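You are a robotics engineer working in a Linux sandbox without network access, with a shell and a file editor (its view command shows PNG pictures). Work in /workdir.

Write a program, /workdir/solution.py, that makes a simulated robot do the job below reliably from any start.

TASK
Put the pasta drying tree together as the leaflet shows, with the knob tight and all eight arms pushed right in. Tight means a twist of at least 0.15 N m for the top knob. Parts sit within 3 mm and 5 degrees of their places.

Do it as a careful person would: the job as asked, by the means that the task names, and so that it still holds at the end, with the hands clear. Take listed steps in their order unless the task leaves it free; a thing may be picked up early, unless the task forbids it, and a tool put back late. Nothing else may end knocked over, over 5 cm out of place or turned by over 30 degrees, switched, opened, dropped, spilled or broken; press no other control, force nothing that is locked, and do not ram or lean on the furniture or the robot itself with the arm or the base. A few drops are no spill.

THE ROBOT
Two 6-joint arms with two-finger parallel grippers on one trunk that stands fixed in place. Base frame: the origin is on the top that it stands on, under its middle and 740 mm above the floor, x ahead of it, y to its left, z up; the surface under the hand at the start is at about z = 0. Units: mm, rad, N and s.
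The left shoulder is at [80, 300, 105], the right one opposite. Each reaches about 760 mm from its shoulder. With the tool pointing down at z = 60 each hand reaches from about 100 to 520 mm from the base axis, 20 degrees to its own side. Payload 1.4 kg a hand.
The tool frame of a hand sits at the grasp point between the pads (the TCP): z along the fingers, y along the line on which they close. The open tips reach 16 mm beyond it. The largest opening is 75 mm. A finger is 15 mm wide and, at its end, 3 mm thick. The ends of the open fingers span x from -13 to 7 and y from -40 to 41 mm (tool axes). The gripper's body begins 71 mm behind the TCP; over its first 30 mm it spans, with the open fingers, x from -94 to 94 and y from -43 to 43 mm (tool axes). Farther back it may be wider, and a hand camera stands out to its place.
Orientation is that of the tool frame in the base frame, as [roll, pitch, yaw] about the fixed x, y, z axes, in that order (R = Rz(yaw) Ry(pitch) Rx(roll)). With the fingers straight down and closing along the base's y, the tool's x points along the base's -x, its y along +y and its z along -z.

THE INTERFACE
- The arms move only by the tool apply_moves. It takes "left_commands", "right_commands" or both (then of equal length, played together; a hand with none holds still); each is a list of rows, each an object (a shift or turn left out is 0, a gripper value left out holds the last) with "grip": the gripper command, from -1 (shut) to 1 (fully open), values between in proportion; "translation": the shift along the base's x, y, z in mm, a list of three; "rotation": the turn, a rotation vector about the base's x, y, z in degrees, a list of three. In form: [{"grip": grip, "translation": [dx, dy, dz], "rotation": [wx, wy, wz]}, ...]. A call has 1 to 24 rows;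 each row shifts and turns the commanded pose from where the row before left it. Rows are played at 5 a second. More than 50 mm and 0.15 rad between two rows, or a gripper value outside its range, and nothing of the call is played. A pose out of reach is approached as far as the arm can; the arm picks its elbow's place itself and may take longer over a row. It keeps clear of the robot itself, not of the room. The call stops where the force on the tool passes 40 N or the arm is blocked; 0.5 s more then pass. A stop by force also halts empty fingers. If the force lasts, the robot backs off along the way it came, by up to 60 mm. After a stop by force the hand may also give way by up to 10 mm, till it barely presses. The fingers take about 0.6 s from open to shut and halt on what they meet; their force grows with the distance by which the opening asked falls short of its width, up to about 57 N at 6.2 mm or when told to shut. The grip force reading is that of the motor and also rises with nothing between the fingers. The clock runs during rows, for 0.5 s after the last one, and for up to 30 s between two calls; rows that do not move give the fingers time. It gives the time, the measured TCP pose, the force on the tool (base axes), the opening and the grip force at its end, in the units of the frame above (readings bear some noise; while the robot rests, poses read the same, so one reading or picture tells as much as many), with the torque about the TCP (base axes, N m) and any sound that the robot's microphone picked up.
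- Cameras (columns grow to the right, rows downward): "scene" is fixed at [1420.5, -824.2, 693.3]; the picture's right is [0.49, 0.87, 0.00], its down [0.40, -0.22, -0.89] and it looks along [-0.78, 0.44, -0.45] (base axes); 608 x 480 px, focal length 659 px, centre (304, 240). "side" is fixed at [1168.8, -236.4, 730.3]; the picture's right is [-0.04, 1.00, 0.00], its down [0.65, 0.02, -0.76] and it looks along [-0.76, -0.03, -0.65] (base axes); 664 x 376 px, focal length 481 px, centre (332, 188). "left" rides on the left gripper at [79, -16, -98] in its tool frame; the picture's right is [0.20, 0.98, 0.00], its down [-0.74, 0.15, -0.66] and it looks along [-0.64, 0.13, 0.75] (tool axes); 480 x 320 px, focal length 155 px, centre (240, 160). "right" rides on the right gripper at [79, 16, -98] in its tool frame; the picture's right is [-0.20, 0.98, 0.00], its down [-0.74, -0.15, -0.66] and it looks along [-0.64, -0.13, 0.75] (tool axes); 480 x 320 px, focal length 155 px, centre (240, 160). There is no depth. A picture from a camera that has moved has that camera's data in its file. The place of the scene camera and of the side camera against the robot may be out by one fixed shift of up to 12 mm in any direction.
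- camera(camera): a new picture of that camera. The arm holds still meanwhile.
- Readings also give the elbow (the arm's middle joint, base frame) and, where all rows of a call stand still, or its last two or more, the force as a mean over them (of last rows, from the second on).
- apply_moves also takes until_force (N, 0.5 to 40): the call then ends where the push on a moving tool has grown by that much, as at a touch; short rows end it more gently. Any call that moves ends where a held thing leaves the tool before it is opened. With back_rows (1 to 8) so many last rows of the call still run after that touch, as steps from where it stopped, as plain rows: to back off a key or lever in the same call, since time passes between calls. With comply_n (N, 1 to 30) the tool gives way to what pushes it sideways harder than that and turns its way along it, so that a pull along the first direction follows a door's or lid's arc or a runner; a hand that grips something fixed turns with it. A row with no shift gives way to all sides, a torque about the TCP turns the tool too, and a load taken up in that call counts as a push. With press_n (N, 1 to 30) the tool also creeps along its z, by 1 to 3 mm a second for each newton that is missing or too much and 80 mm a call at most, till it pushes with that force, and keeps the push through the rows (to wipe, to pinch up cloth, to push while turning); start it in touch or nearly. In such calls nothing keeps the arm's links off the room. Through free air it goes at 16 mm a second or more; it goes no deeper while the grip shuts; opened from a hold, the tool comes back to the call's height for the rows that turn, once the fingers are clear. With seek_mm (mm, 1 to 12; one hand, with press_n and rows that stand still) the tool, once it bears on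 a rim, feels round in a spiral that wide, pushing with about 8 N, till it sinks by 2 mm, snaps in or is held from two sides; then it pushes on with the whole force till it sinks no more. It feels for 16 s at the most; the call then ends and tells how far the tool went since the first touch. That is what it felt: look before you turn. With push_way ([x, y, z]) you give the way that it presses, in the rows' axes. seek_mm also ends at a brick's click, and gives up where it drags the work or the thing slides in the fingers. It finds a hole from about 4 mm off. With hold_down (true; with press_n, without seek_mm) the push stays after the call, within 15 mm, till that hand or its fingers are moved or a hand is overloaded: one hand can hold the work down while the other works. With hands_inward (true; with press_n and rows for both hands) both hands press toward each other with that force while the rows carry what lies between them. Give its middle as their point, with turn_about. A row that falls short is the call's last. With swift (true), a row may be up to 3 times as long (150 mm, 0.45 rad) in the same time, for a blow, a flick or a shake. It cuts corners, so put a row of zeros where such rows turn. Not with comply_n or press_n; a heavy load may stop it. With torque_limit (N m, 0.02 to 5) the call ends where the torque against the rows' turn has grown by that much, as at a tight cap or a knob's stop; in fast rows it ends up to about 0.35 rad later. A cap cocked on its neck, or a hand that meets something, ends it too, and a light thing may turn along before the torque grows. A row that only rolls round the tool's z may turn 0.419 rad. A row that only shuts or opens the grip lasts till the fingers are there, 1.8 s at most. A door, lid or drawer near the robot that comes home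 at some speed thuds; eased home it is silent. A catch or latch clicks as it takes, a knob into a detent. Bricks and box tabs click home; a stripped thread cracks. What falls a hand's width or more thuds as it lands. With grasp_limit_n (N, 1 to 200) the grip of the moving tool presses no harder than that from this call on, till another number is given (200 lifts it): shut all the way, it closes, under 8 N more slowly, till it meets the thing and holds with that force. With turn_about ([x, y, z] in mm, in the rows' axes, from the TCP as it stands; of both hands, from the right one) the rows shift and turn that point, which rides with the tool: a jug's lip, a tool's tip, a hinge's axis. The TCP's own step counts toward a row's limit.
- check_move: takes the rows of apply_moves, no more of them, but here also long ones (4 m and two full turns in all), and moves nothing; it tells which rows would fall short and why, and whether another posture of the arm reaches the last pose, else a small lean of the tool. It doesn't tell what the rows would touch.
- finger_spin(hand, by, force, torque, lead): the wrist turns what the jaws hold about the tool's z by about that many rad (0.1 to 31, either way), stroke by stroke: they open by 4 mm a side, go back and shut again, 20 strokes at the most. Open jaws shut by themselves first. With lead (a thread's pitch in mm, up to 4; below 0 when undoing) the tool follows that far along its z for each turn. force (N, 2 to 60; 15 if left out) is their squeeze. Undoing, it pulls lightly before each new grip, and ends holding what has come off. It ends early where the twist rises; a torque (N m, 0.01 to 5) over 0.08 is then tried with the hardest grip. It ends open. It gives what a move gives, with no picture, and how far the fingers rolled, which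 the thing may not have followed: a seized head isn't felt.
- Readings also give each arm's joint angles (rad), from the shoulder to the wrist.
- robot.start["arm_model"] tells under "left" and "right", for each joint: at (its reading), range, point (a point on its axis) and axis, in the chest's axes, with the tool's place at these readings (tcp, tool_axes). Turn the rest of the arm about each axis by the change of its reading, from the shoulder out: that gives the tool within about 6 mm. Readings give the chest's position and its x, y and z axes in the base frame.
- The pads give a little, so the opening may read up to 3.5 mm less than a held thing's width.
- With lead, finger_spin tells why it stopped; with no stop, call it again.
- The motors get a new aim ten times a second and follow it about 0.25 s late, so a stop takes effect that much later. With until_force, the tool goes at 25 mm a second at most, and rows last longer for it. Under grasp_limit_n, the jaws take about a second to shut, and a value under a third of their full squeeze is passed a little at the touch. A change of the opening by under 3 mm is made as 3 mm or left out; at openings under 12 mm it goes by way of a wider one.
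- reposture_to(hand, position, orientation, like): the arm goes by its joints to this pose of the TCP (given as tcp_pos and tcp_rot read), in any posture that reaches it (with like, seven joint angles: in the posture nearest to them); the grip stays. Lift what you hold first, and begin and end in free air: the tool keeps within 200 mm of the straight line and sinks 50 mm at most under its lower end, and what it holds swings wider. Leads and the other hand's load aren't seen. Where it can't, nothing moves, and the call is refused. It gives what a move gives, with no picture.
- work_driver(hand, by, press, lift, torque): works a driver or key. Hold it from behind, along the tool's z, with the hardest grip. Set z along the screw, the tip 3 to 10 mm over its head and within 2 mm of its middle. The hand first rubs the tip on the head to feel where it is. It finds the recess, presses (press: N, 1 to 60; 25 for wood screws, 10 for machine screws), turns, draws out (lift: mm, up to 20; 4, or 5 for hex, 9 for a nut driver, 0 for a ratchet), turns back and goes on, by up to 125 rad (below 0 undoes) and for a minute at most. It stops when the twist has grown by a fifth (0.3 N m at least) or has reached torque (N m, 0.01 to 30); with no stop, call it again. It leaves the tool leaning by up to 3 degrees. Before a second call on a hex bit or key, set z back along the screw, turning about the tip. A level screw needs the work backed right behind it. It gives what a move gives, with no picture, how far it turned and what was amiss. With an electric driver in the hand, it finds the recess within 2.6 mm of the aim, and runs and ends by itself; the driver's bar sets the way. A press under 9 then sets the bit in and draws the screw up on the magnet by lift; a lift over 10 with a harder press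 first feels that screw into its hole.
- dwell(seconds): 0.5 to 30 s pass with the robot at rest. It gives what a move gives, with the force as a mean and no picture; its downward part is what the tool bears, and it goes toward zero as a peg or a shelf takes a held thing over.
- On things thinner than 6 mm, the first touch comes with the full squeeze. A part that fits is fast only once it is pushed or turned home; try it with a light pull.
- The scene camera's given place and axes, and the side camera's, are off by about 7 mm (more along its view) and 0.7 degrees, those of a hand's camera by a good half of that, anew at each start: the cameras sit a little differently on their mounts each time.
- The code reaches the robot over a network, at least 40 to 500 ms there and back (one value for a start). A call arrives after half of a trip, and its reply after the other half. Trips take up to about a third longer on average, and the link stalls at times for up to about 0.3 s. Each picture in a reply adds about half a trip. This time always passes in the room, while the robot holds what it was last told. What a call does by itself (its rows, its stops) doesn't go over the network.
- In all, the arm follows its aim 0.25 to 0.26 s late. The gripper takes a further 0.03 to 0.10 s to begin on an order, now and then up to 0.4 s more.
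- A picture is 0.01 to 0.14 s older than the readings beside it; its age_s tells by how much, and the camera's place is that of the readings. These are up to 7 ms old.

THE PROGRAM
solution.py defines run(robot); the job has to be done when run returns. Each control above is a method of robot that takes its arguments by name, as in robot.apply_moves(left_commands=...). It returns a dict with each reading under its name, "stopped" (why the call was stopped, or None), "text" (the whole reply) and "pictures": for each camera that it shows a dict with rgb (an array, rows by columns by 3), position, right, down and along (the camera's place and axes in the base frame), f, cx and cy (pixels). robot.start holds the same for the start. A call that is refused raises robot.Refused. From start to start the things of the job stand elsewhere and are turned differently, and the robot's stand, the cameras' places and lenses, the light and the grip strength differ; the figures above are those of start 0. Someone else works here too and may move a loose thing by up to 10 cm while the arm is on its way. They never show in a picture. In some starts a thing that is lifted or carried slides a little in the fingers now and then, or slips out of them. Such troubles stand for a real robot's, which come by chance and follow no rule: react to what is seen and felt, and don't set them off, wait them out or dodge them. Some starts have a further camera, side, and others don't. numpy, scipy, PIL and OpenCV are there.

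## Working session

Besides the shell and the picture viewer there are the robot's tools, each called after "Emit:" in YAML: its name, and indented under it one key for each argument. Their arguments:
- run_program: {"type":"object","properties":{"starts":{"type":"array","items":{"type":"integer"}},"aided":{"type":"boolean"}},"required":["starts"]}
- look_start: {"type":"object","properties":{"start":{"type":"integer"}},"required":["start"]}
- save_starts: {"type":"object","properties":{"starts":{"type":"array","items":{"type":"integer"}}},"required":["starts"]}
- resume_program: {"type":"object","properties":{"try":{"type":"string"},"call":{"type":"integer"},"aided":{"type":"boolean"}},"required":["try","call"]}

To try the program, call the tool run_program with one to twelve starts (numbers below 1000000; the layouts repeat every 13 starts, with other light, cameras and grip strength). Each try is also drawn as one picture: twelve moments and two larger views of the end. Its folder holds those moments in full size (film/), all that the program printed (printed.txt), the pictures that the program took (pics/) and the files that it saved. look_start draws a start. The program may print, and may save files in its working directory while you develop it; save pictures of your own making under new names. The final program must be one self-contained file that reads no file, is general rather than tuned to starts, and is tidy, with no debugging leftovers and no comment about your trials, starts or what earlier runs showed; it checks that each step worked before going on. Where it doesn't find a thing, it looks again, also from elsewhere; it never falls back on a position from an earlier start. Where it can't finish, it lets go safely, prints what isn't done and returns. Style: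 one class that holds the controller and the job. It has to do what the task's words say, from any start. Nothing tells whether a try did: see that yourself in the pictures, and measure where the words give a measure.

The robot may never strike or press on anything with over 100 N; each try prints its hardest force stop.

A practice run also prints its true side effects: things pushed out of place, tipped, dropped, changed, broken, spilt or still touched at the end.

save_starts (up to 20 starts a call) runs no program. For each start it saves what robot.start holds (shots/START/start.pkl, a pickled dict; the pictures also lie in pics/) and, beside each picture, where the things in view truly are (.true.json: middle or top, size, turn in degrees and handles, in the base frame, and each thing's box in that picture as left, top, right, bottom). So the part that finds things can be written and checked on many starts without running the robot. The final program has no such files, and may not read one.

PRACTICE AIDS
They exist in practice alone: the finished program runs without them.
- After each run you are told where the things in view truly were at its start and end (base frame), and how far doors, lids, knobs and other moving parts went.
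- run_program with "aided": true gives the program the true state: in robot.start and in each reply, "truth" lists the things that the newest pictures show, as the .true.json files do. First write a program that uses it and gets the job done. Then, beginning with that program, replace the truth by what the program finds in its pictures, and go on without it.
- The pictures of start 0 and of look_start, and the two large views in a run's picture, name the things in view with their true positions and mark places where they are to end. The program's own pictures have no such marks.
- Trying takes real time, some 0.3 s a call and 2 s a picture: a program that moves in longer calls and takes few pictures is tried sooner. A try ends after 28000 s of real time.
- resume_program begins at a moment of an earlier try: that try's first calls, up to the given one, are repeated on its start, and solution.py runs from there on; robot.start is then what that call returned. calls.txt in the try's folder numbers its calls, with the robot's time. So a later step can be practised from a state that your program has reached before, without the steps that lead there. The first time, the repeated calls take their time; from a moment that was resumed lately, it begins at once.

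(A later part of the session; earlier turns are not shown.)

Emit:
run_program:
  starts: [38,64,40,41,43,45,46,47,48,50]

```text
start 38: the program ran to its end; ended at 2274 s after 628 calls; force stops 0; side effects: none; picture: runs/041_start38/film.png
truly, at the start (base frame, mm): lower cross foot middle [466.0, -240.0, 15.0], turned 38.0 degrees; upper cross foot middle [320.0, -92.0, 15.0], turned -134.0 degrees; pasta tree post middle [532.0, -309.0, 14.0], turned 129.0 degrees; pale hub middle [512.0, -472.0, 13.0], turned 134.0 degrees; drying arm middle [684.0, -444.0, 18.0], turned 126.0 degrees; drying arm middle [666.0, -418.0, 18.0], turned 126.0 degrees; drying arm middle [647.0, -392.0, 18.0], turned 126.0 degrees; drying arm middle [629.0, -366.0, 18.0], turned 126.0 degrees; dark hub middle [747.0, -506.0, 13.0], turned 81.0 degrees; drying arm middle [193.0, 88.0, 18.0], turned 162.0 degrees; drying arm middle [162.0, 98.0, 18.0], turned 162.0 degrees; drying arm middle [131.0, 107.0, 18.0], turned 162.0 degrees; drying arm middle [101.0, 117.0, 18.0], turned 162.0 degrees; spacer collar middle [174.0, -214.0, 15.0], turned 73.0 degrees; top knob middle [-17.0, 236.0, 18.0], turned 155.0 degrees; leaflet middle [389.0, -601.0, 133.0], turned 140.0 degrees
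truly, at the end (base frame, mm): lower cross foot middle [408.0, -130.0, 15.0], turned 59.0 degrees; upper cross foot middle [408.0, -130.0, 15.0], turned 149.0 degrees; pasta tree post middle [408.0, -130.0, 152.0], turned -121.0 degrees; pale hub middle [408.0, -129.0, 223.0], turned -121.0 degrees; drying arm middle [684.0, -444.0, 18.0], turned 126.0 degrees; drying arm middle [666.0, -418.0, 18.0], turned 126.0 degrees; drying arm middle [647.0, -392.0, 18.0], turned 126.0 degrees; drying arm middle [629.0, -366.0, 18.0], turned 126.0 degrees; dark hub middle [747.0, -506.0, 13.0], turned 81.0 degrees; drying arm middle [193.0, 88.0, 18.0], turned 162.0 degrees; drying arm middle [162.0, 98.0, 18.0], turned 162.0 degrees; drying arm middle [131.0, 107.0, 18.0], turned 162.0 degrees; drying arm middle [101.0, 117.0, 18.0], turned 162.0 degrees; spacer collar middle [409.0, -131.0, 251.0], turned -139.0 degrees; top knob middle [-17.0, 236.0, 18.0], turned 155.0 degrees; leaflet middle [389.0, -601.0, 133.0], turned 140.0 degrees

start 64: the simulator could not run this start; take another

start 40: the program ran to its end; ended at 3465 s after 1429 calls; force stops 0; side effects: tree foot on the floor; tree cross on the floor; tree post on the floor; tree hub1 on the floor; tree arm1 on the floor; tree arm3 on the floor; picture: runs/041_start40/film.png
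truly, at the start (base frame, mm): lower cross foot middle [453.0, -194.0, 15.0], turned -29.0 degrees; upper cross foot middle [218.0, 49.0, 15.0], turned -135.0 degrees; pasta tree post middle [546.0, -340.0, 14.0], turned 134.0 degrees; pale hub middle [341.0, -339.0, 13.0], turned -82.0 degrees; drying arm middle [675.0, -442.0, 18.0], turned 168.0 degrees; drying arm middle [644.0, -435.0, 18.0], turned 168.0 degrees; drying arm middle [613.0, -429.0, 18.0], turned 168.0 degrees; drying arm middle [581.0, -422.0, 18.0], turned 168.0 degrees; dark hub middle [563.0, -647.0, 13.0], turned -68.0 degrees; drying arm middle [144.0, 76.0, 18.0], turned 137.0 degrees; drying arm middle [121.0, 98.0, 18.0], turned 137.0 degrees; drying arm middle [98.0, 120.0, 18.0], turned 137.0 degrees; drying arm middle [74.0, 142.0, 18.0], turned 137.0 degrees; spacer collar middle [271.0, -99.0, 15.0], turned -134.0 degrees; top knob middle [1.0, 196.0, 18.0], turned 59.0 degrees; dowel rest middle [629.0, -432.0, 8.0], turned -102.0 degrees
truly, at the end (base frame, mm): upper cross foot middle [757.0, 381.0, -719.0], turned -143.0 degrees; drying arm middle [574.0, -287.0, 6.0], turned 178.0 degrees; drying arm middle [593.0, 287.0, -734.0], turned -79.0 degrees; drying arm middle [547.0, -181.0, 6.0], turned 131.0 degrees; leaflet middle [373.0, -714.0, 133.0], turned 144.0 degrees

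start 41: the program ran to its end; ended at 1984 s after 1038 calls; force stops 0; side effects: none; picture: runs/041_start41/film.png
truly, at the start (base frame, mm): lower cross foot middle [414.0, -303.0, 15.0], turned -148.0 degrees; upper cross foot middle [302.0, -120.0, 15.0], turned -38.0 degrees; pasta tree post middle [482.0, -373.0, 14.0], turned 130.0 degrees; pale hub middle [473.0, -527.0, 13.0], turned -131.0 degrees; drying arm middle [693.0, -433.0, 18.0], turned 148.0 degrees; drying arm middle [666.0, -416.0, 18.0], turned 148.0 degrees; drying arm middle [638.0, -399.0, 18.0], turned 148.0 degrees; drying arm middle [611.0, -382.0, 18.0], turned 148.0 degrees; dark hub middle [554.0, -598.0, 13.0], turned 165.0 degrees; drying arm middle [212.0, 57.0, 18.0], turned 149.0 degrees; drying arm middle [185.0, 74.0, 18.0], turned 149.0 degrees; drying arm middle [157.0, 90.0, 18.0], turned 149.0 degrees; drying arm middle [130.0, 107.0, 18.0], turned 149.0 degrees; spacer collar middle [144.0, -168.0, 15.0], turned 134.0 degrees; top knob middle [23.0, 139.0, 18.0], turned -42.0 degrees; dowel rest middle [653.0, -408.0, 8.0], turned -122.0 degrees
truly, at the end (base frame, mm): lower cross foot middle [376.0, -74.0, 15.0], turned 149.0 degrees; upper cross foot middle [376.0, -74.0, 15.0], turned 59.0 degrees; pasta tree post middle [376.0, -74.0, 152.0], turned -121.0 degrees; pale hub middle [376.0, -75.0, 223.0], turned -31.0 degrees; drying arm middle [353.0, 20.0, 276.0], turned 167.0 degrees; drying arm middle [401.0, -168.0, 275.0], turned -165.0 degrees; drying arm middle [457.0, -128.0, 219.0], turned -128.0 degrees; drying arm middle [292.0, -26.0, 219.0], turned 64.0 degrees; dark hub middle [376.0, -74.0, 279.0], turned -166.0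 degrees; drying arm middle [426.0, 9.0, 219.0], turned 153.0 degrees; drying arm middle [325.0, -158.0, 219.0], turned -34.0 degrees; drying arm middle [471.0, -52.0, 275.0], turned -63.0 degrees; drying arm middle [282.0, -97.0, 275.0], turned -78.0 degrees; spacer collar middle [376.0, -75.0, 251.0], turned 4.0 degrees; top knob middle [376.0, -74.0, 309.0], turned -144.0 degrees; leaflet middle [371.0, -711.0, 133.0], turned 145.0 degrees

start 43: the program ran to its end; ended at 2233 s after 1005 calls; force stops 0; side effects: none; picture: runs/041_start43/film.png
truly, at the start (base frame, mm): lower cross foot middle [258.0, -188.0, 15.0], turned 29.0 degrees; upper cross foot middle [237.0, -33.0, 15.0], turned -169.0 degrees; pasta tree post middle [213.0, -524.0, 14.0], turned 80.0 degrees; pale hub middle [210.0, -359.0, 13.0], turned -81.0 degrees; drying arm middle [286.0, -733.0, 18.0], turned 102.0 degrees; drying arm middle [280.0, -701.0, 18.0], turned 102.0 degrees; drying arm middle [273.0, -670.0, 18.0], turned 102.0 degrees; drying arm middle [266.0, -639.0, 18.0], turned 102.0 degrees; dark hub middle [138.0, -751.0, 13.0], turned -150.0 degrees; drying arm middle [276.0, 57.0, 18.0], turned 95.0 degrees; drying arm middle [273.0, 89.0, 18.0], turned 95.0 degrees; drying arm middle [270.0, 121.0, 18.0], turned 95.0 degrees; drying arm middle [267.0, 153.0, 18.0], turned 95.0 degrees; spacer collar middle [104.0, 97.0, 15.0], turned 165.0 degrees; top knob middle [311.0, 218.0, 18.0], turned 149.0 degrees; dowel rest middle [272.0, 104.0, 8.0], turned -175.0 degrees
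truly, at the end (base frame, mm): lower cross foot middle [285.0, -120.0, 15.0], turned -2.0 degrees; upper cross foot middle [285.0, -121.0, 15.0], turned -92.0 degrees; pasta tree post middle [285.0, -120.0, 152.0], turned -1.0 degrees; pale hub middle [285.0, -120.0, 223.0], turned -1.0 degrees; drying arm middle [351.0, -191.0, 276.0], turned 39.0 degrees; drying arm middle [284.0, -218.0, 219.0], turned 176.0 degrees; drying arm middle [218.0, -50.0, 275.0], turned -135.0 degrees; drying arm middle [286.0, -23.0, 219.0], turned -176.0 degrees; dark hub middle [285.0, -120.0, 279.0], turned -47.0 degrees; drying arm middle [383.0, -121.0, 219.0], turned 105.0 degrees; drying arm middle [356.0, -53.0, 275.0], turned 137.0 degrees; drying arm middle [188.0, -117.0, 219.0], turned -94.0 degrees; drying arm middle [216.0, -189.0, 276.0], turned -47.0 degrees; spacer collar middle [285.0, -121.0, 251.0], turned 107.0 degrees; top knob middle [285.0, -120.0, 309.0], turned 171.0 degrees

start 45: the program ran to its end; ended at 699 s after 345 calls; force stops 0; side effects: tree collar on the floor; picture: runs/041_start45/film.png
truly, at the start (base frame, mm): lower cross foot middle [330.0, -207.0, 15.0], turned 65.0 degrees; upper cross foot middle [175.0, -54.0, 15.0], turned 46.0 degrees; pasta tree post middle [540.0, -335.0, 14.0], turned 132.0 degrees; pale hub middle [426.0, -310.0, 13.0], turned 37.0 degrees; drying arm middle [698.0, -412.0, 18.0], turned 122.0 degrees; drying arm middle [681.0, -385.0, 18.0], turned 122.0 degrees; drying arm middle [664.0, -358.0, 18.0], turned 122.0 degrees; drying arm middle [647.0, -331.0, 18.0], turned 122.0 degrees; dark hub middle [476.0, -547.0, 13.0], turned 38.0 degrees; drying arm middle [178.0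, 42.0, 18.0], turned 129.0 degrees; drying arm middle [158.0, 66.0, 18.0], turned 129.0 degrees; drying arm middle [138.0, 91.0, 18.0], turned 129.0 degrees; drying arm middle [117.0, 116.0, 18.0], turned 129.0 degrees; spacer collar middle [38.0, 131.0, 15.0], turned 86.0 degrees; top knob middle [-146.0, 61.0, 18.0], turned -102.0 degrees; dowel rest middle [673.0, -372.0, 8.0], turned -148.0 degrees
truly, at the end (base frame, mm): lower cross foot middle [302.0, -100.0, 15.0], turned 74.0 degrees; upper cross foot middle [302.0, -100.0, 15.0], turned -16.0 degrees; pasta tree post middle [302.0, -100.0, 152.0], turned -106.0 degrees; pale hub middle [302.0, -100.0, 223.0], turned 164.0 degrees; drying arm middle [698.0, -412.0, 18.0], turned 122.0 degrees; drying arm middle [681.0, -385.0, 18.0], turned 122.0 degrees; drying arm middle [664.0, -358.0, 18.0], turned 122.0 degrees; drying arm middle [647.0, -331.0, 18.0], turned 122.0 degrees; dark hub middle [476.0, -547.0, 13.0], turned 38.0 degrees; drying arm middle [178.0, 42.0, 18.0], turned 129.0 degrees; drying arm middle [158.0, 66.0, 18.0], turned 129.0 degrees; drying arm middle [138.0, 91.0, 18.0], turned 129.0 degrees; drying arm middle [117.0, 116.0, 18.0], turned 129.0 degrees; spacer collar middle [556.0, 227.0, -723.0], turned 126.0 degrees; top knob middle [-146.0, 61.0, 18.0], turned -102.0 degrees; dowel rest middle [673.0, -372.0, 8.0], turned -148.0 degrees

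start 46: the program ran to its end; ended at 2188 s after 993 calls; force stops 0; side effects: none; picture: runs/041_start46/film.png
truly, at the start (base frame, mm): lower cross foot middle [275.0, -326.0, 15.0], turned 51.0 degrees; upper cross foot middle [322.0, -97.0, 15.0], turned -121.0 degrees; pasta tree post middle [437.0, -324.0, 14.0], turned 147.0 degrees; pale hub middle [586.0, -190.0, 13.0], turned 31.0 degrees; drying arm middle [642.0, -375.0, 18.0], turned 146.0 degrees; drying arm middle [616.0, -358.0, 18.0], turned 146.0 degrees; drying arm middle [589.0, -340.0, 18.0], turned 146.0 degrees; drying arm middle [562.0, -322.0, 18.0], turned 146.0 degrees; dark hub middle [690.0, -505.0, 13.0], turned -110.0 degrees; drying arm middle [240.0, 6.0, 18.0], turned 123.0 degrees; drying arm middle [222.0, 33.0, 18.0], turned 123.0 degrees; drying arm middle [205.0, 60.0, 18.0], turned 123.0 degrees; drying arm middle [188.0, 87.0, 18.0], turned 123.0 degrees; spacer collar middle [47.0, -74.0, 15.0], turned 118.0 degrees; top knob middle [120.0, 169.0, 18.0], turned -82.0 degrees; dowel rest middle [603.0, -349.0, 8.0], turned -124.0 degrees
truly, at the end (base frame, mm): lower cross foot middle [389.0, -117.0, 15.0], turned 59.0 degrees; upper cross foot middle [389.0, -117.0, 15.0], turned 149.0 degrees; pasta tree post middle [389.0, -117.0, 152.0], turned -121.0 degrees; pale hub middle [389.0, -117.0, 223.0], turned 59.0 degrees; drying arm middle [412.0, -212.0, 276.0], turned 10.0 degrees; drying arm middle [484.0, -95.0, 276.0], turned 95.0 degrees; drying arm middle [364.0, -24.0, 275.0], turned -163.0 degrees; drying arm middle [307.0, -66.0, 219.0], turned 58.0 degrees; dark hub middle [389.0, -117.0, 279.0], turned -76.0 degrees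; drying arm middle [441.0, -35.0, 219.0], turned -30.0 degrees; drying arm middle [471.0, -170.0, 219.0], turned 55.0 degrees; drying arm middle [295.0, -141.0, 275.0], turned 102.0 degrees; drying arm middle [341.0, -202.0, 219.0], turned 135.0 degrees; spacer collar middle [390.0, -118.0, 251.0], turned -9.0 degrees; top knob middle [389.0, -117.0, 309.0], turned -139.0 degrees; leaflet middle [383.0, -708.0, 133.0], turned 136.0 degrees

start 47: the program ran to its end; ended at 2325 s after 985 calls; force stops 0; side effects: none; picture: runs/041_start47/film.png
truly, at the start (base frame, mm): lower cross foot middle [248.0, -430.0, 15.0], turned -5.0 degrees; upper cross foot middle [268.0, -98.0, 15.0], turned -128.0 degrees; pasta tree post middle [239.0, -550.0, 14.0], turned 90.0 degrees; pale hub middle [195.0, -791.0, 13.0], turned -20.0 degrees; drying arm middle [310.0, -722.0, 18.0], turned 84.0 degrees; drying arm middle [313.0, -691.0, 18.0], turned 84.0 degrees; drying arm middle [316.0, -659.0, 18.0], turned 84.0 degrees; drying arm middle [320.0, -627.0, 18.0], turned 84.0 degrees; dark hub middle [85.0, -714.0, 13.0], turned -92.0 degrees; drying arm middle [293.0, 43.0, 18.0], turned 93.0 degrees; drying arm middle [292.0, 75.0, 18.0], turned 93.0 degrees; drying arm middle [290.0, 107.0, 18.0], turned 93.0 degrees; drying arm middle [289.0, 139.0, 18.0], turned 93.0 degrees; spacer collar middle [210.0, -280.0, 15.0], turned -161.0 degrees; top knob middle [91.0, 145.0, 18.0], turned -81.0 degrees; dowel rest middle [291.0, 90.0, 8.0], turned -177.0 degrees
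truly, at the end (base frame, mm): lower cross foot middle [339.0, -150.0, 15.0], turned 44.0 degrees; upper cross foot middle [339.0, -150.0, 15.0], turned 134.0 degrees; pasta tree post middle [339.0, -150.0, 152.0], turned -46.0 degrees; pale hub middle [338.0, -150.0, 223.0], turned 134.0 degrees; drying arm middle [341.0, -53.0, 275.0], turned -178.0 degrees; drying arm middle [436.0, -152.0, 276.0], turned 86.0 degrees; drying arm middle [336.0, -247.0, 275.0], turned -6.0 degrees; drying arm middle [405.0, -221.0, 219.0], turned 39.0 degrees; dark hub middle [338.0, -150.0, 279.0], turned -1.0 degrees; drying arm middle [270.0, -220.0, 219.0], turned -48.0 degrees; drying arm middle [269.0, -82.0, 219.0], turned -121.0 degrees; drying arm middle [241.0, -146.0, 275.0], turned -97.0 degrees; drying arm middle [409.0, -83.0, 219.0], turned 138.0 degrees; spacer collar middle [338.0, -150.0, 251.0], turned 124.0 degrees; top knob middle [339.0, -150.0, 309.0], turned -148.0 degrees

start 48: the program ran to its end; ended at 2658 s after 1132 calls; force stops 0; side effects: none; picture: runs/041_start48/film.png
truly, at the start (base frame, mm): lower cross foot middle [276.0, -209.0, 15.0], turned 128.0 degrees; upper cross foot middle [223.0, -43.0, 15.0], turned -177.0 degrees; pasta tree post middle [249.0, -535.0, 14.0], turned 93.0 degrees; pale hub middle [57.0, -655.0, 13.0], turned 137.0 degrees; drying arm middle [273.0, -705.0, 18.0], turned 106.0 degrees; drying arm middle [264.0, -674.0, 18.0], turned 106.0 degrees; drying arm middle [255.0, -643.0, 18.0], turned 106.0 degrees; drying arm middle [246.0, -613.0, 18.0], turned 106.0 degrees; dark hub middle [206.0, -441.0, 13.0], turned -51.0 degrees; drying arm middle [285.0, 33.0, 18.0], turned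 71.0 degrees; drying arm middle [295.0, 64.0, 18.0], turned 71.0 degrees; drying arm middle [306.0, 94.0, 18.0], turned 71.0 degrees; drying arm middle [316.0, 124.0, 18.0], turned 71.0 degrees; spacer collar middle [75.0, 51.0, 15.0], turned 22.0 degrees; top knob middle [124.0, 190.0, 18.0], turned 4.0 degrees; dowel rest middle [300.0, 78.0, 8.0], turned 161.0 degrees
truly, at the end (base frame, mm): lower cross foot middle [292.0, -134.0, 15.0], turned -167.0 degrees; upper cross foot middle [292.0, -134.0, 15.0], turned -77.0 degrees; pasta tree post middle [292.0, -134.0, 152.0], turned -77.0 degrees; pale hub middle [292.0, -134.0, 223.0], turned -77.0 degrees; drying arm middle [374.0, -187.0, 276.0], turned 53.0 degrees; drying arm middle [209.0, -83.0, 275.0], turned 63.0 degrees; drying arm middle [343.0, -51.0, 275.0], turned 153.0 degrees; drying arm middle [312.0, -229.0, 219.0], turned 178.0 degrees; dark hub middle [292.0, -134.0, 279.0], turned -32.0 degrees; drying arm middle [241.0, -217.0, 276.0], turned -69.0 degrees; drying arm middle [269.0, -39.0, 219.0], turned -152.0 degrees; drying arm middle [197.0, -155.0, 219.0], turned -82.0 degrees; drying arm middle [387.0, -113.0, 219.0], turned 107.0 degrees; spacer collar middle [292.0, -135.0, 251.0], turned 148.0 degrees; top knob middle [292.0, -134.0, 309.0], turned -81.0 degrees; dowel rest middle [259.0, -657.0, 8.0], turned -164.0 degrees

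start 50: the program ran to its end; ended at 2351 s after 1038 calls; force stops 0; side effects: none; picture: runs/041_start50/film.png
truly, at the start (base frame, mm): lower cross foot middle [429.0, -132.0, 15.0], turned 138.0 degrees; upper cross foot middle [245.0, -229.0, 15.0], turned 36.0 degrees; pasta tree post middle [520.0, -358.0, 14.0], turned 127.0 degrees; pale hub middle [379.0, -335.0, 13.0], turned -47.0 degrees; drying arm middle [711.0, -489.0, 18.0], turned 117.0 degrees; drying arm middle [697.0, -460.0, 18.0], turned 117.0 degrees; drying arm middle [682.0, -432.0, 18.0], turned 117.0 degrees; drying arm middle [668.0, -403.0, 18.0], turned 117.0 degrees; dark hub middle [602.0, -642.0, 13.0], turned 57.0 degrees; drying arm middle [200.0, 62.0, 18.0], turned 116.0 degrees; drying arm middle [186.0, 91.0, 18.0], turned 116.0 degrees; drying arm middle [172.0, 119.0, 18.0], turned 116.0 degrees; drying arm middle [158.0, 148.0, 18.0], turned 116.0 degrees; spacer collar middle [128.0, -167.0, 15.0], turned 131.0 degrees; top knob middle [-96.0, 53.0, 18.0], turned 80.0 degrees; dowel rest middle [179.0, 104.0, 8.0], turned -154.0 degrees
truly, at the end (base frame, mm): lower cross foot middle [304.0, -91.0, 15.0], turned 162.0 degrees; upper cross foot middle [304.0, -91.0, 15.0], turned 73.0 degrees; pasta tree post middle [304.0, -91.0, 152.0], turned -108.0 degrees; pale hub middle [304.0, -91.0, 223.0], turned 72.0 degrees; drying arm middle [260.0, -4.0, 276.0], turned -153.0 degrees; drying arm middle [348.0, -177.0, 275.0], turned 25.0 degrees; drying arm middle [390.0, -46.0, 275.0], turned 103.0 degrees; drying arm middle [332.0, 2.0, 219.0], turned 164.0 degrees; dark hub middle [304.0, -91.0, 279.0], turned 117.0 degrees; drying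 arm middle [210.0, -64.0, 219.0], turned 59.0 degrees; drying arm middle [396.0, -123.0, 219.0], turned 68.0 degrees; drying arm middle [275.0, -184.0, 219.0], turned -22.0 degrees; drying arm middle [216.0, -133.0, 275.0], turned 102.0 degrees; spacer collar middle [304.0, -91.0, 251.0], turned 154.0 degrees; top knob middle [304.0, -91.0, 309.0], turned 137.0 degrees; leaflet middle [360.0, -663.0, 133.0], turned 137.0 degrees
```

```bash
cd /workdir; N=22 ./sm 041
```

```text
=== 041_start38 END wall 3293 robot 2037 cpu 1195
fit the collar 1 :: | 200 apply_moves None ["left hand out of reach, approached as far as the arm can: row 1 (row 1: the arm would meet the robot's body; short by 7.0 mm 
fit the collar 1 :: | 201 apply_moves None ["left hand out of reach, approached as far as the arm can: row 1 (row 1: the arm would meet the robot's body; short by 22.0 mm
fit the collar 1 :: | 202 apply_moves None ["left hand out of reach, approached as far as the arm can: row 1 (row 1: the arm would meet the robot's body; short by 22.0 mm
fit the collar 1 :: | 205 check_move None ["left hand would fall short: row 1 (row 1: the arm would meet the robot's body; short by 18.0 mm and 0.07 rad; another posture 
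fit the collar 1 :: | 206 check_move None ["left hand would fall short: row 1 (row 1: the arm would meet the robot's body; short by 27.0 mm and 0.052 rad; another posture
fit the collar 1 :: [206 #64 t=390] FAILURE there is no free way for the right arm
fit the dark hub 1 :: [298 #96 t=701] FAILURE there is no way to grasp the dark hub
fit the dark hub 2 :: [345 #116 t=927] FAILURE there is no way to grasp the dark hub
fit the dark hub 3 :: [391 #136 t=1144] FAILURE there is no way to grasp the dark hub
fit the dark hub 4 :: [438 #156 t=1367] FAILURE there is no way to grasp the dark hub
fit the dark hub 5 :: [485 #176 t=1584] FAILURE there is no way to grasp the dark hub
fit the dark hub 6 :: [533 #196 t=1816] FAILURE there is no way to grasp the dark hub
fit the dark hub 7 :: [579 #216 t=2038] FAILURE there is no way to grasp the dark hub
fit the dark hub 8 :: [626 #236 t=2262] FAILURE there is no way to grasp the dark hub
fit the dark hub 8 :: Not done: fit the dark hub, fit the knob, tighten the knob, push in arm 1, push in arm 2, push in arm 3, push in arm 4, push in arm 5, push in arm 6
=== 041_start40 END wall 5622 robot 5224 cpu 367
lay the lower foot 1 :: | 43 apply_moves stopped in row 9 (right hand): the held thing left the tool; the commanded pose is now the measured one ['stopped in row 9 (right
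lay the lower foot 1 :: [43 #17 t=105] FAILURE the lower foot slipped out of the fingers
lay the lower foot 2 :: [48 #18 t=123] event scene found lower foot 0.98 False [ 434.53 -161.81 15. ]
push in arm 8 1 :: [1060 #314 t=2471] FAILURE an arm doesn't go right in
push in arm 8 3 :: | 1175 apply_moves None ['heard: thud, thud, thud, thud']
push in arm 8 3 :: [1194 #369 t=2823] FAILURE the dowel isn't to be found
push in arm 8 4 :: [1199 #370 t=2838] event scene found dowel 0.99 False [ 555.55 -181.47 6. ]
push in arm 8 4 :: [1241 #390 t=2952] FAILURE the lower foot isn't to be found
push in arm 8 5 :: [1288 #411 t=3082] FAILURE the lower foot isn't to be found
push in arm 8 6 :: [1335 #433 t=3211] FAILURE the lower foot isn't to be found
push in arm 8 7 :: [1380 #455 t=3329] FAILURE the lower foot isn't to be found
push in arm 8 8 :: [1426 #477 t=3450] FAILURE the lower foot isn't to be found
push in arm 8 8 :: Not done: push in arm 8. At the last try the lower foot isn't to be found.
=== 041_start41 END wall 3496 robot 3305 cpu 164
fit the collar 1 :: [162 #56 t=355] event right found collar 0.95 True [ 197.34 -228.02 15. ]
fit the collar 1 :: [163 #57 t=355] FAILURE the collar has moved
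=== 041_start43 END wall 3947 robot 3760 cpu 163
=== 041_start45 END wall 929 robot 832 cpu 85
fit the collar 1 :: | 243 apply_moves stopped in row 10 (right hand): the held thing left the tool; the commanded pose is now the measured one ['heard: thud, thud, thud',
fit the collar 1 :: [243 #75 t=499] FAILURE the collar slipped out of the fingers
fit the collar 2 :: [295 #100 t=616] FAILURE the collar isn't to be found
fit the collar 3 :: [323 #116 t=668] FAILURE the collar doesn't show
fit the collar 4 :: TypeError: can't multiply sequence by non-int of type 'numpy.bool'
=== 041_start46 END wall 3791 robot 3615 cpu 155
=== 041_start47 END wall 3877 robot 3702 cpu 147
=== 041_start48 END wall 4384 robot 3986 cpu 351
fit the upper foot 1 :: | 56 apply_moves stopped in row 7 (right hand): the held thing left the tool; the commanded pose is now the measured one ['stopped in row 7 (right
fit the upper foot 1 :: [56 #21 t=126] FAILURE the upper foot slipped out of the fingers
fit the upper foot 2 :: [62 #23 t=143] event side found upper foot 0.98 False [229.03 -41.04 15. ]
fit the knob 1 :: [326 #110 t=767] event left found knob 0.9 True [117.25 195.15 17.5 ]
push in arm 1 1 :: [565 #156 t=1391] FAILURE the dowel doesn't show
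push in arm 1 2 :: [579 #165 t=1428] FAILURE the dowel doesn't show
push in arm 1 3 :: [593 #174 t=1460] FAILURE the dowel doesn't show
push in arm 2 1 :: [667 #203 t=1611] FAILURE the dowel doesn't show
push in arm 2 2 :: [681 #212 t=1645] FAILURE the dowel doesn't show
push in arm 3 1 :: [750 #243 t=1826] FAILURE the dowel doesn't show
push in arm 4 1 :: [817 #274 t=1993] FAILURE the dowel doesn't show
check the arms 1 :: | 1128 apply_moves None ['left hand out of reach, approached as far as the arm can: row 1 (row 1: the arm is stretched; short by 4.0 mm and 0.017 rad)
=== 041_start50 END wall 4264 robot 3819 cpu 411
tighten the knob 1 :: | 490 apply_moves None ["right hand out of reach, approached as far as the arm can: row 1 (row 1: the arm can't take that pose from this posture; sh
push in arm 2 1 :: [551 #156 t=1264] FAILURE there is no free way for the right arm
```

```bash
cd /workdir && grep -n 'STEP push in arm 8 1' runs/041_start40/log.txt; awk '/STEP push in arm 7 1/{p=1} /STEP push in arm 8 4/{p=0} p' runs/041_start40/log.txt | sed 's/  */ /g' | cut -c1-170 | grep -v given | tail -n +8 | head -120
```

```text
341:[985 #289 t=2250] STEP push in arm 8 1
[947 #274 t=2178] lifted 10.9 [ 0.31 -1.25 0.34 0.5 -1.45 -0.26] [0.58 0.74 0.4 0.87 0.68 0.52]
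[954 #277 t=2197] PLANT right ('dark hub', 0) ['right', 'left'] [ 2.54 0.39 -32.06] [ 4.1 -15.84 96.36 55.58 -10.51 84.61]
[959 #279 t=2208] centred 0.5
[963 #281 t=2216] pushed [ 0.38 -0.01 2.23] 
[969 #283 t=2225] pushed [0.56 0.15 7.78] 
[975 #285 t=2235] pushed [ 0.64 -0.39 14.17] 
[981 #287 t=2244] pushed [ 0.6 0.27 16.61] 
[985 #289 t=2250] PLANTED ('dark hub', 0) 16.4 
[985 #289 t=2250] STEP push in arm 8 1
[985 #289 t=2250] PAIR ('dark hub', 2) 3 7.9 [8.]
[985 #289 t=2250] FETCH dowel direct 7.9 right detour inf None
[985 #289 t=2250] TAKE right dowel [ -5.64 5.64 0.7 37.11 89.59 -34.01] [-20.09 52.38 68.47 14.91 -10.23 84.47]
[989 #290 t=2262] hover [-0.13 -0.02 -0.04 0. -0.04 0.05] [0.4 0.47 0.36 0.16 0.18 0.24]
[992 #291 t=2267] at grasp [ 2.38 -2.37 0.33 0.36 0.08 0.07]
[996 #292 t=2278] lifted 11.3 [ 0.62 0.02 -0.15 -0.03 -0.18 0.29] [0.55 0.68 0.36 0.78 0.6 0.53]
[1002 #294 t=2300] PLANT right ('dark hub', 2) ['right'] [ -3.5 2.24 -28.47] [ 68.56 15.26 73.78 52.88 50.46 -48.97]
[1006 #295 t=2310] centred 1.6
[1009 #296 t=2322] centred 1.5
[1013 #297 t=2340] centred 1.2
[1015 #298 t=2346] pushed [-0.31 2.15 -1.05] 
[1018 #299 t=2354] pushed [ 0.4 1.51 -1.18] 
[1020 #300 t=2357] pushed [ 1.03 1.04 -16.96] 
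[1024 #301 t=2371] centred 2.4
[1026 #302 t=2377] centred 0.7
[1028 #303 t=2383] pushed [-1.8 1.73 -1.19] 
[1031 #304 t=2391] pushed [-1.29 1.62 -1.18] 
[1034 #305 t=2399] pushed [-1.04 1.69 -1.13] 
[1037 #306 t=2407] pushed [-1.12 2.35 -1.09] 
[1040 #307 t=2415] pushed [-0.95 2.64 -1.06] 
[1042 #308 t=2417] pushed [ 0.85 -4.56 -2.35] 
[1047 #309 t=2437] centred 6.0
[1049 #310 t=2443] centred 1.1
[1051 #311 t=2449] pushed [-0.62 1.37 -1.07] 
[1054 #312 t=2457] pushed [-0.75 1.46 -1.1 ] 
[1057 #313 t=2465] pushed [-0.22 1.12 -1.05] 
[1059 #314 t=2468] pushed [ 1.62 -2.12 -4.3 ] 
[1060 #314 t=2471] FAILURE an arm doesn't go right in
[1060 #314 t=2471] STEP push in arm 8 2
[1075 #321 t=2500] event left nudged dowel (0.41, 190) (0.86, 213) [ 3.7 -3.98 0.53 -0.75 0.68 -0.28]
[1075 #321 t=2500] PLANT right ('dark hub', 2) ['right', 'left'] [ -3.82 -5.85 -28.61] [ 67.7 10.61 79.68 46.77 47.06 -52.05]
[1082 #323 t=2522] centred 1.9
[1086 #325 t=2534] centred 0.8
[1090 #327 t=2542] pushed [-0.5 1.44 -1.2 ] 
[1096 #329 t=2551] pushed [ 0.48 -0.04 11.64] 
[1102 #331 t=2560] pushed [ 0.4 0.43 15.26] 
[1108 #333 t=2570] pushed [ 1.06 0.35 15.24] 
[1111 #334 t=2576] event right nudged dark hub (0.53, 253) (0.89, 175) [-0.71 0.83 0.07 -0.85 -0.07 0.87]
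[1112 #335 t=2576] PLANTED ('dark hub', 2) 17.2 
[1112 #335 t=2576] STEP check the arms 1
[1124 #340 t=2606] CHECK ('pale hub', 0) 0 4 17.5 
[1124 #340 t=2606] CHECK ('pale hub', 1) 5 0 16.1 
[1124 #340 t=2606] CHECK ('pale hub', 2) 2 0 14.5 
[1124 #340 t=2606] CHECK ('pale hub', 3) 3 0 13.8 
[1124 #340 t=2606] CHECK ('dark hub', 0) 5 0 16.8 
[1124 #340 t=2606] CHECK ('dark hub', 1) 4 0 14.9 
[1124 #340 t=2606] CHECK ('dark hub', 2) 3 0 17.5 
[1124 #340 t=2606] CHECK ('dark hub', 3) 2 0 14.8 
[1124 #340 t=2606] STEP push in arm 8 3
[1128 #344 t=2606] SEARCH dowel [ 323.53 -170.79 0. ] False
[1138 #349 t=2630] TRACE dowel False 4 False
[1138 #349 t=2630] SEARCH dowel [ 377.63 -168.35 15. ] False
[1148 #354 t=2657] TRACE dowel False 4 False
[1148 #354 t=2657] SEARCH dowel [ 15.47 -93.36 15. ] False
[1164 #359 t=2695] TRACE dowel False 4 False
[1164 #359 t=2695] SEARCH dowel [ 400. -100. 0.] False
[1164 #359 t=2695] SEARCH dowel [ 200. -100. 0.] False
[1167 #360 t=2715] SEARCH dowel [ 400. -300. 0.] False
[1167 #360 t=2715] SEARCH dowel [ 200. -300. 0.] False
[1170 #361 t=2735] SEARCH dowel [200. 100. 0.] False
[1172 #362 t=2741] SEARCH dowel [ 600. -300. 0.] False
 | 1175 apply_moves None ['heard: thud, thud, thud, thud']
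[1176 #363 t=2763] SEARCH dowel [ 0. -100. 0.] False
[1181 #364 t=2781] SEARCH dowel [ 400. -500. 0.] False
[1185 #365 t=2800] SEARCH dowel [ 0. 100. 0.] False
[1187 #366 t=2806] SEARCH dowel [ 600. -500. 0.] False
[1189 #367 t=2809] SEARCH dowel [ 800. -500. 0.] False
[1192 #368 t=2819] SEARCH dowel [ 600. -700. 0.] False
[1194 #369 t=2823] FAILURE the dowel isn't to be found
```

View /workdir/runs/041_start40/film.png

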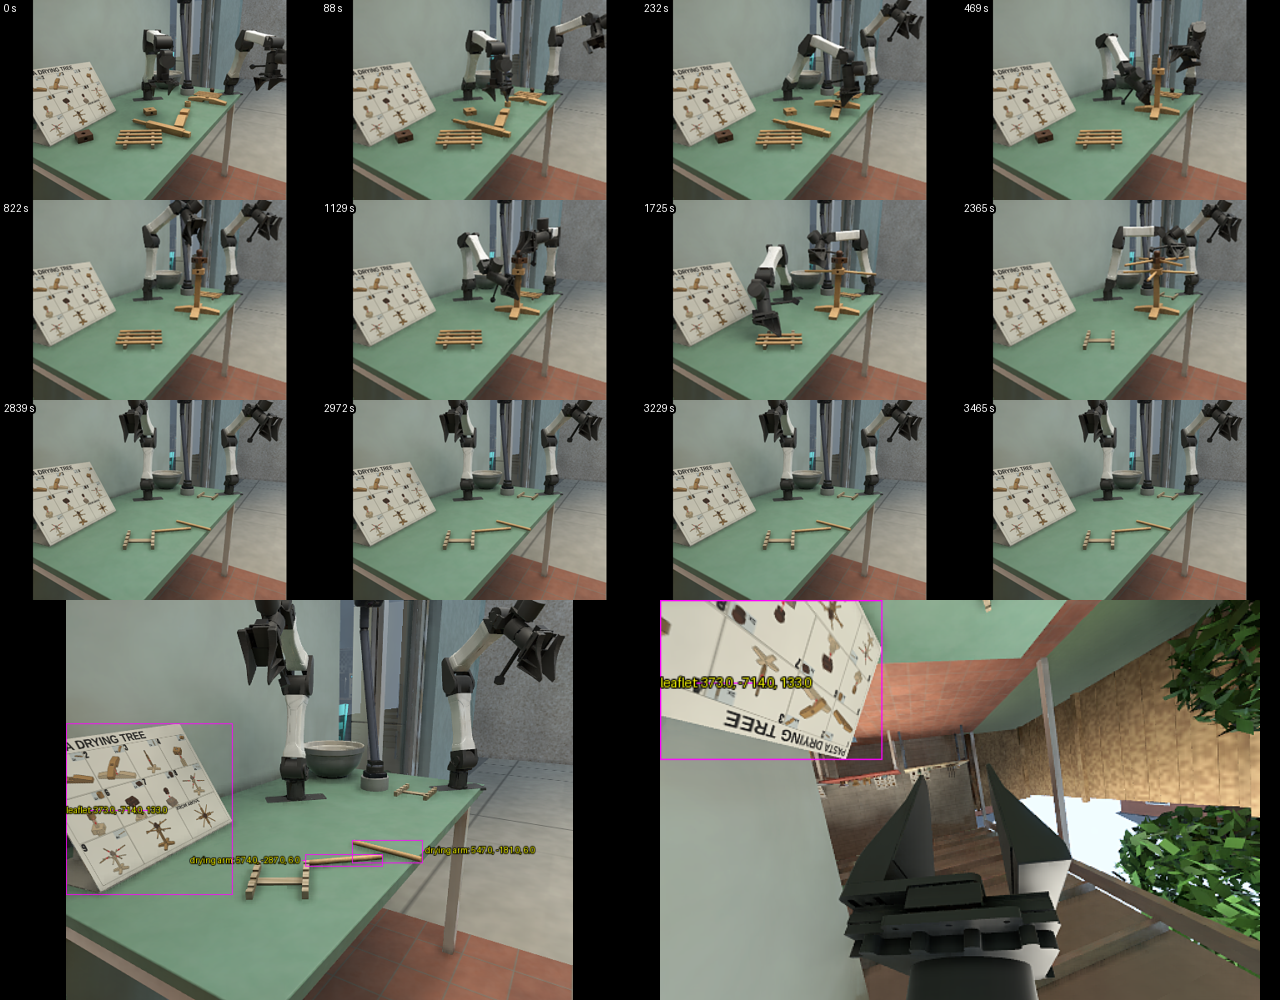

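```bash
cd /workdir && cat tmp/sh.py; grep -E "PLANT.*pale hub', 0" runs/041_start40/log.txt | cut -c1-200; K=1.5 C=3 ./py tmp/sh.py 041_start40 336 337 338 339 340 362
```

```text
# sh.py RUN shot... : montage with model overlay (red = seen, blue = not)
exec(open('/workdir/tools_dev.py').read())
d=pickle.load(open(f'/workdir/runs/{sys.argv[1]}/log.pkl','rb'))
W=World(d['start'],np.random.default_rng(0)); SH={b.name:b.shape for b in W.bodies if b.shape}
import os; K=float(os.environ.get('K',1.3)); ims=[]
for i in map(int,sys.argv[2:]):
    s=d['shots'][i-1]; im=cv2.resize(cv2.imdecode(s['rgb'],1),None,fx=K,fy=K,interpolation=cv2.INTER_CUBIC)
    txt=[]
    for name,T,seen,fit in s.get('parts',()):
        sh=SH[name]
        if not len(sh.edges) or os.environ.get('RAW'): continue
        X=inv(s['camera'])@T; eye=inv(X)[:3,3]; P=sh.contours(eye)[0]; P=P[~sh.hides(eye,P)][::2]; c=apply(X,P); c=c[c[:,2]>20]
        for u in (np.array([s['cx'],s['cy']])+s['f']*c[:,:2]/c[:,2:])*K:
            if abs(u).max()<3000: cv2.circle(im,tuple(int(x) for x in u),0,(0,0,255) if seen else (255,0,0),-1)
        if fit and name!='dowel': txt.append('%s%s'%(name,fit))
    print(i,s['cam'],'call',s['n'],*txt)
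    cv2.putText(im,'%d %s'%(i,s['cam']),(4,16),0,.55,(0,255,255),2); ims.append(im)
h=max(i.shape[0] for i in ims); w=max(i.shape[1] for i in ims); ims=[np.pad(i,((0,h-i.shape[0]),(0,w-i.shape[1]),(0,0))) for i in ims]
n=min(len(ims),int(os.environ.get('C',2))); ims+=[0*ims[0]]*(-len(ims)%n)
cv2.imwrite('/workdir/tmp/m.png',np.vstack([np.hstack(ims[i:i+n]) for i in range(0,len(ims),n)]))
[684 #183 t=1625] PLANT left ('pale hub', 0) ['left'] [ -3.84  -3.42 -30.59] [-77.    34.34  60.92  37.58 -41.91  60.69]
[711 #191 t=1700] PLANTED ('pale hub', 0) 16.7 
336 right call 1115 lower foot(np.float64(0.83), 316) upper foot(np.float64(0.81), 206) post(np.float64(0.86), 87) pale hub(np.float64(0.83), 136) collar(np.float64(0.71), 48) dark hub(np.float64(0.84), 147) knob(np.float64(0.88), 121)
337 right call 1118 lower foot(np.float64(0.87), 281) upper foot(np.float64(0.97), 106) post(np.float64(0.88), 58) pale hub(np.float64(0.93), 122) dark hub(np.float64(0.89), 71)
338 right call 1120 lower foot(np.float64(0.89), 106) upper foot(np.float64(0.91), 109) pale hub(np.float64(0.83), 55) dark hub(np.float64(0.94), 252) knob(np.float64(0.77), 281)
339 right call 1122 lower foot(np.float64(0.99), 113) upper foot(np.float64(0.58), 212) pale hub(np.float64(0.74), 99) dark hub(np.float64(0.91), 240) knob(np.float64(0.65), 139)
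340 right call 1124 lower foot(np.float64(0.78), 228) upper foot(np.float64(0.88), 52) post(np.float64(0.99), 33) pale hub(np.float64(0.83), 117) dark hub(np.float64(0.69), 268) knob(np.float64(0.85), 154)
362 left call 1172
```

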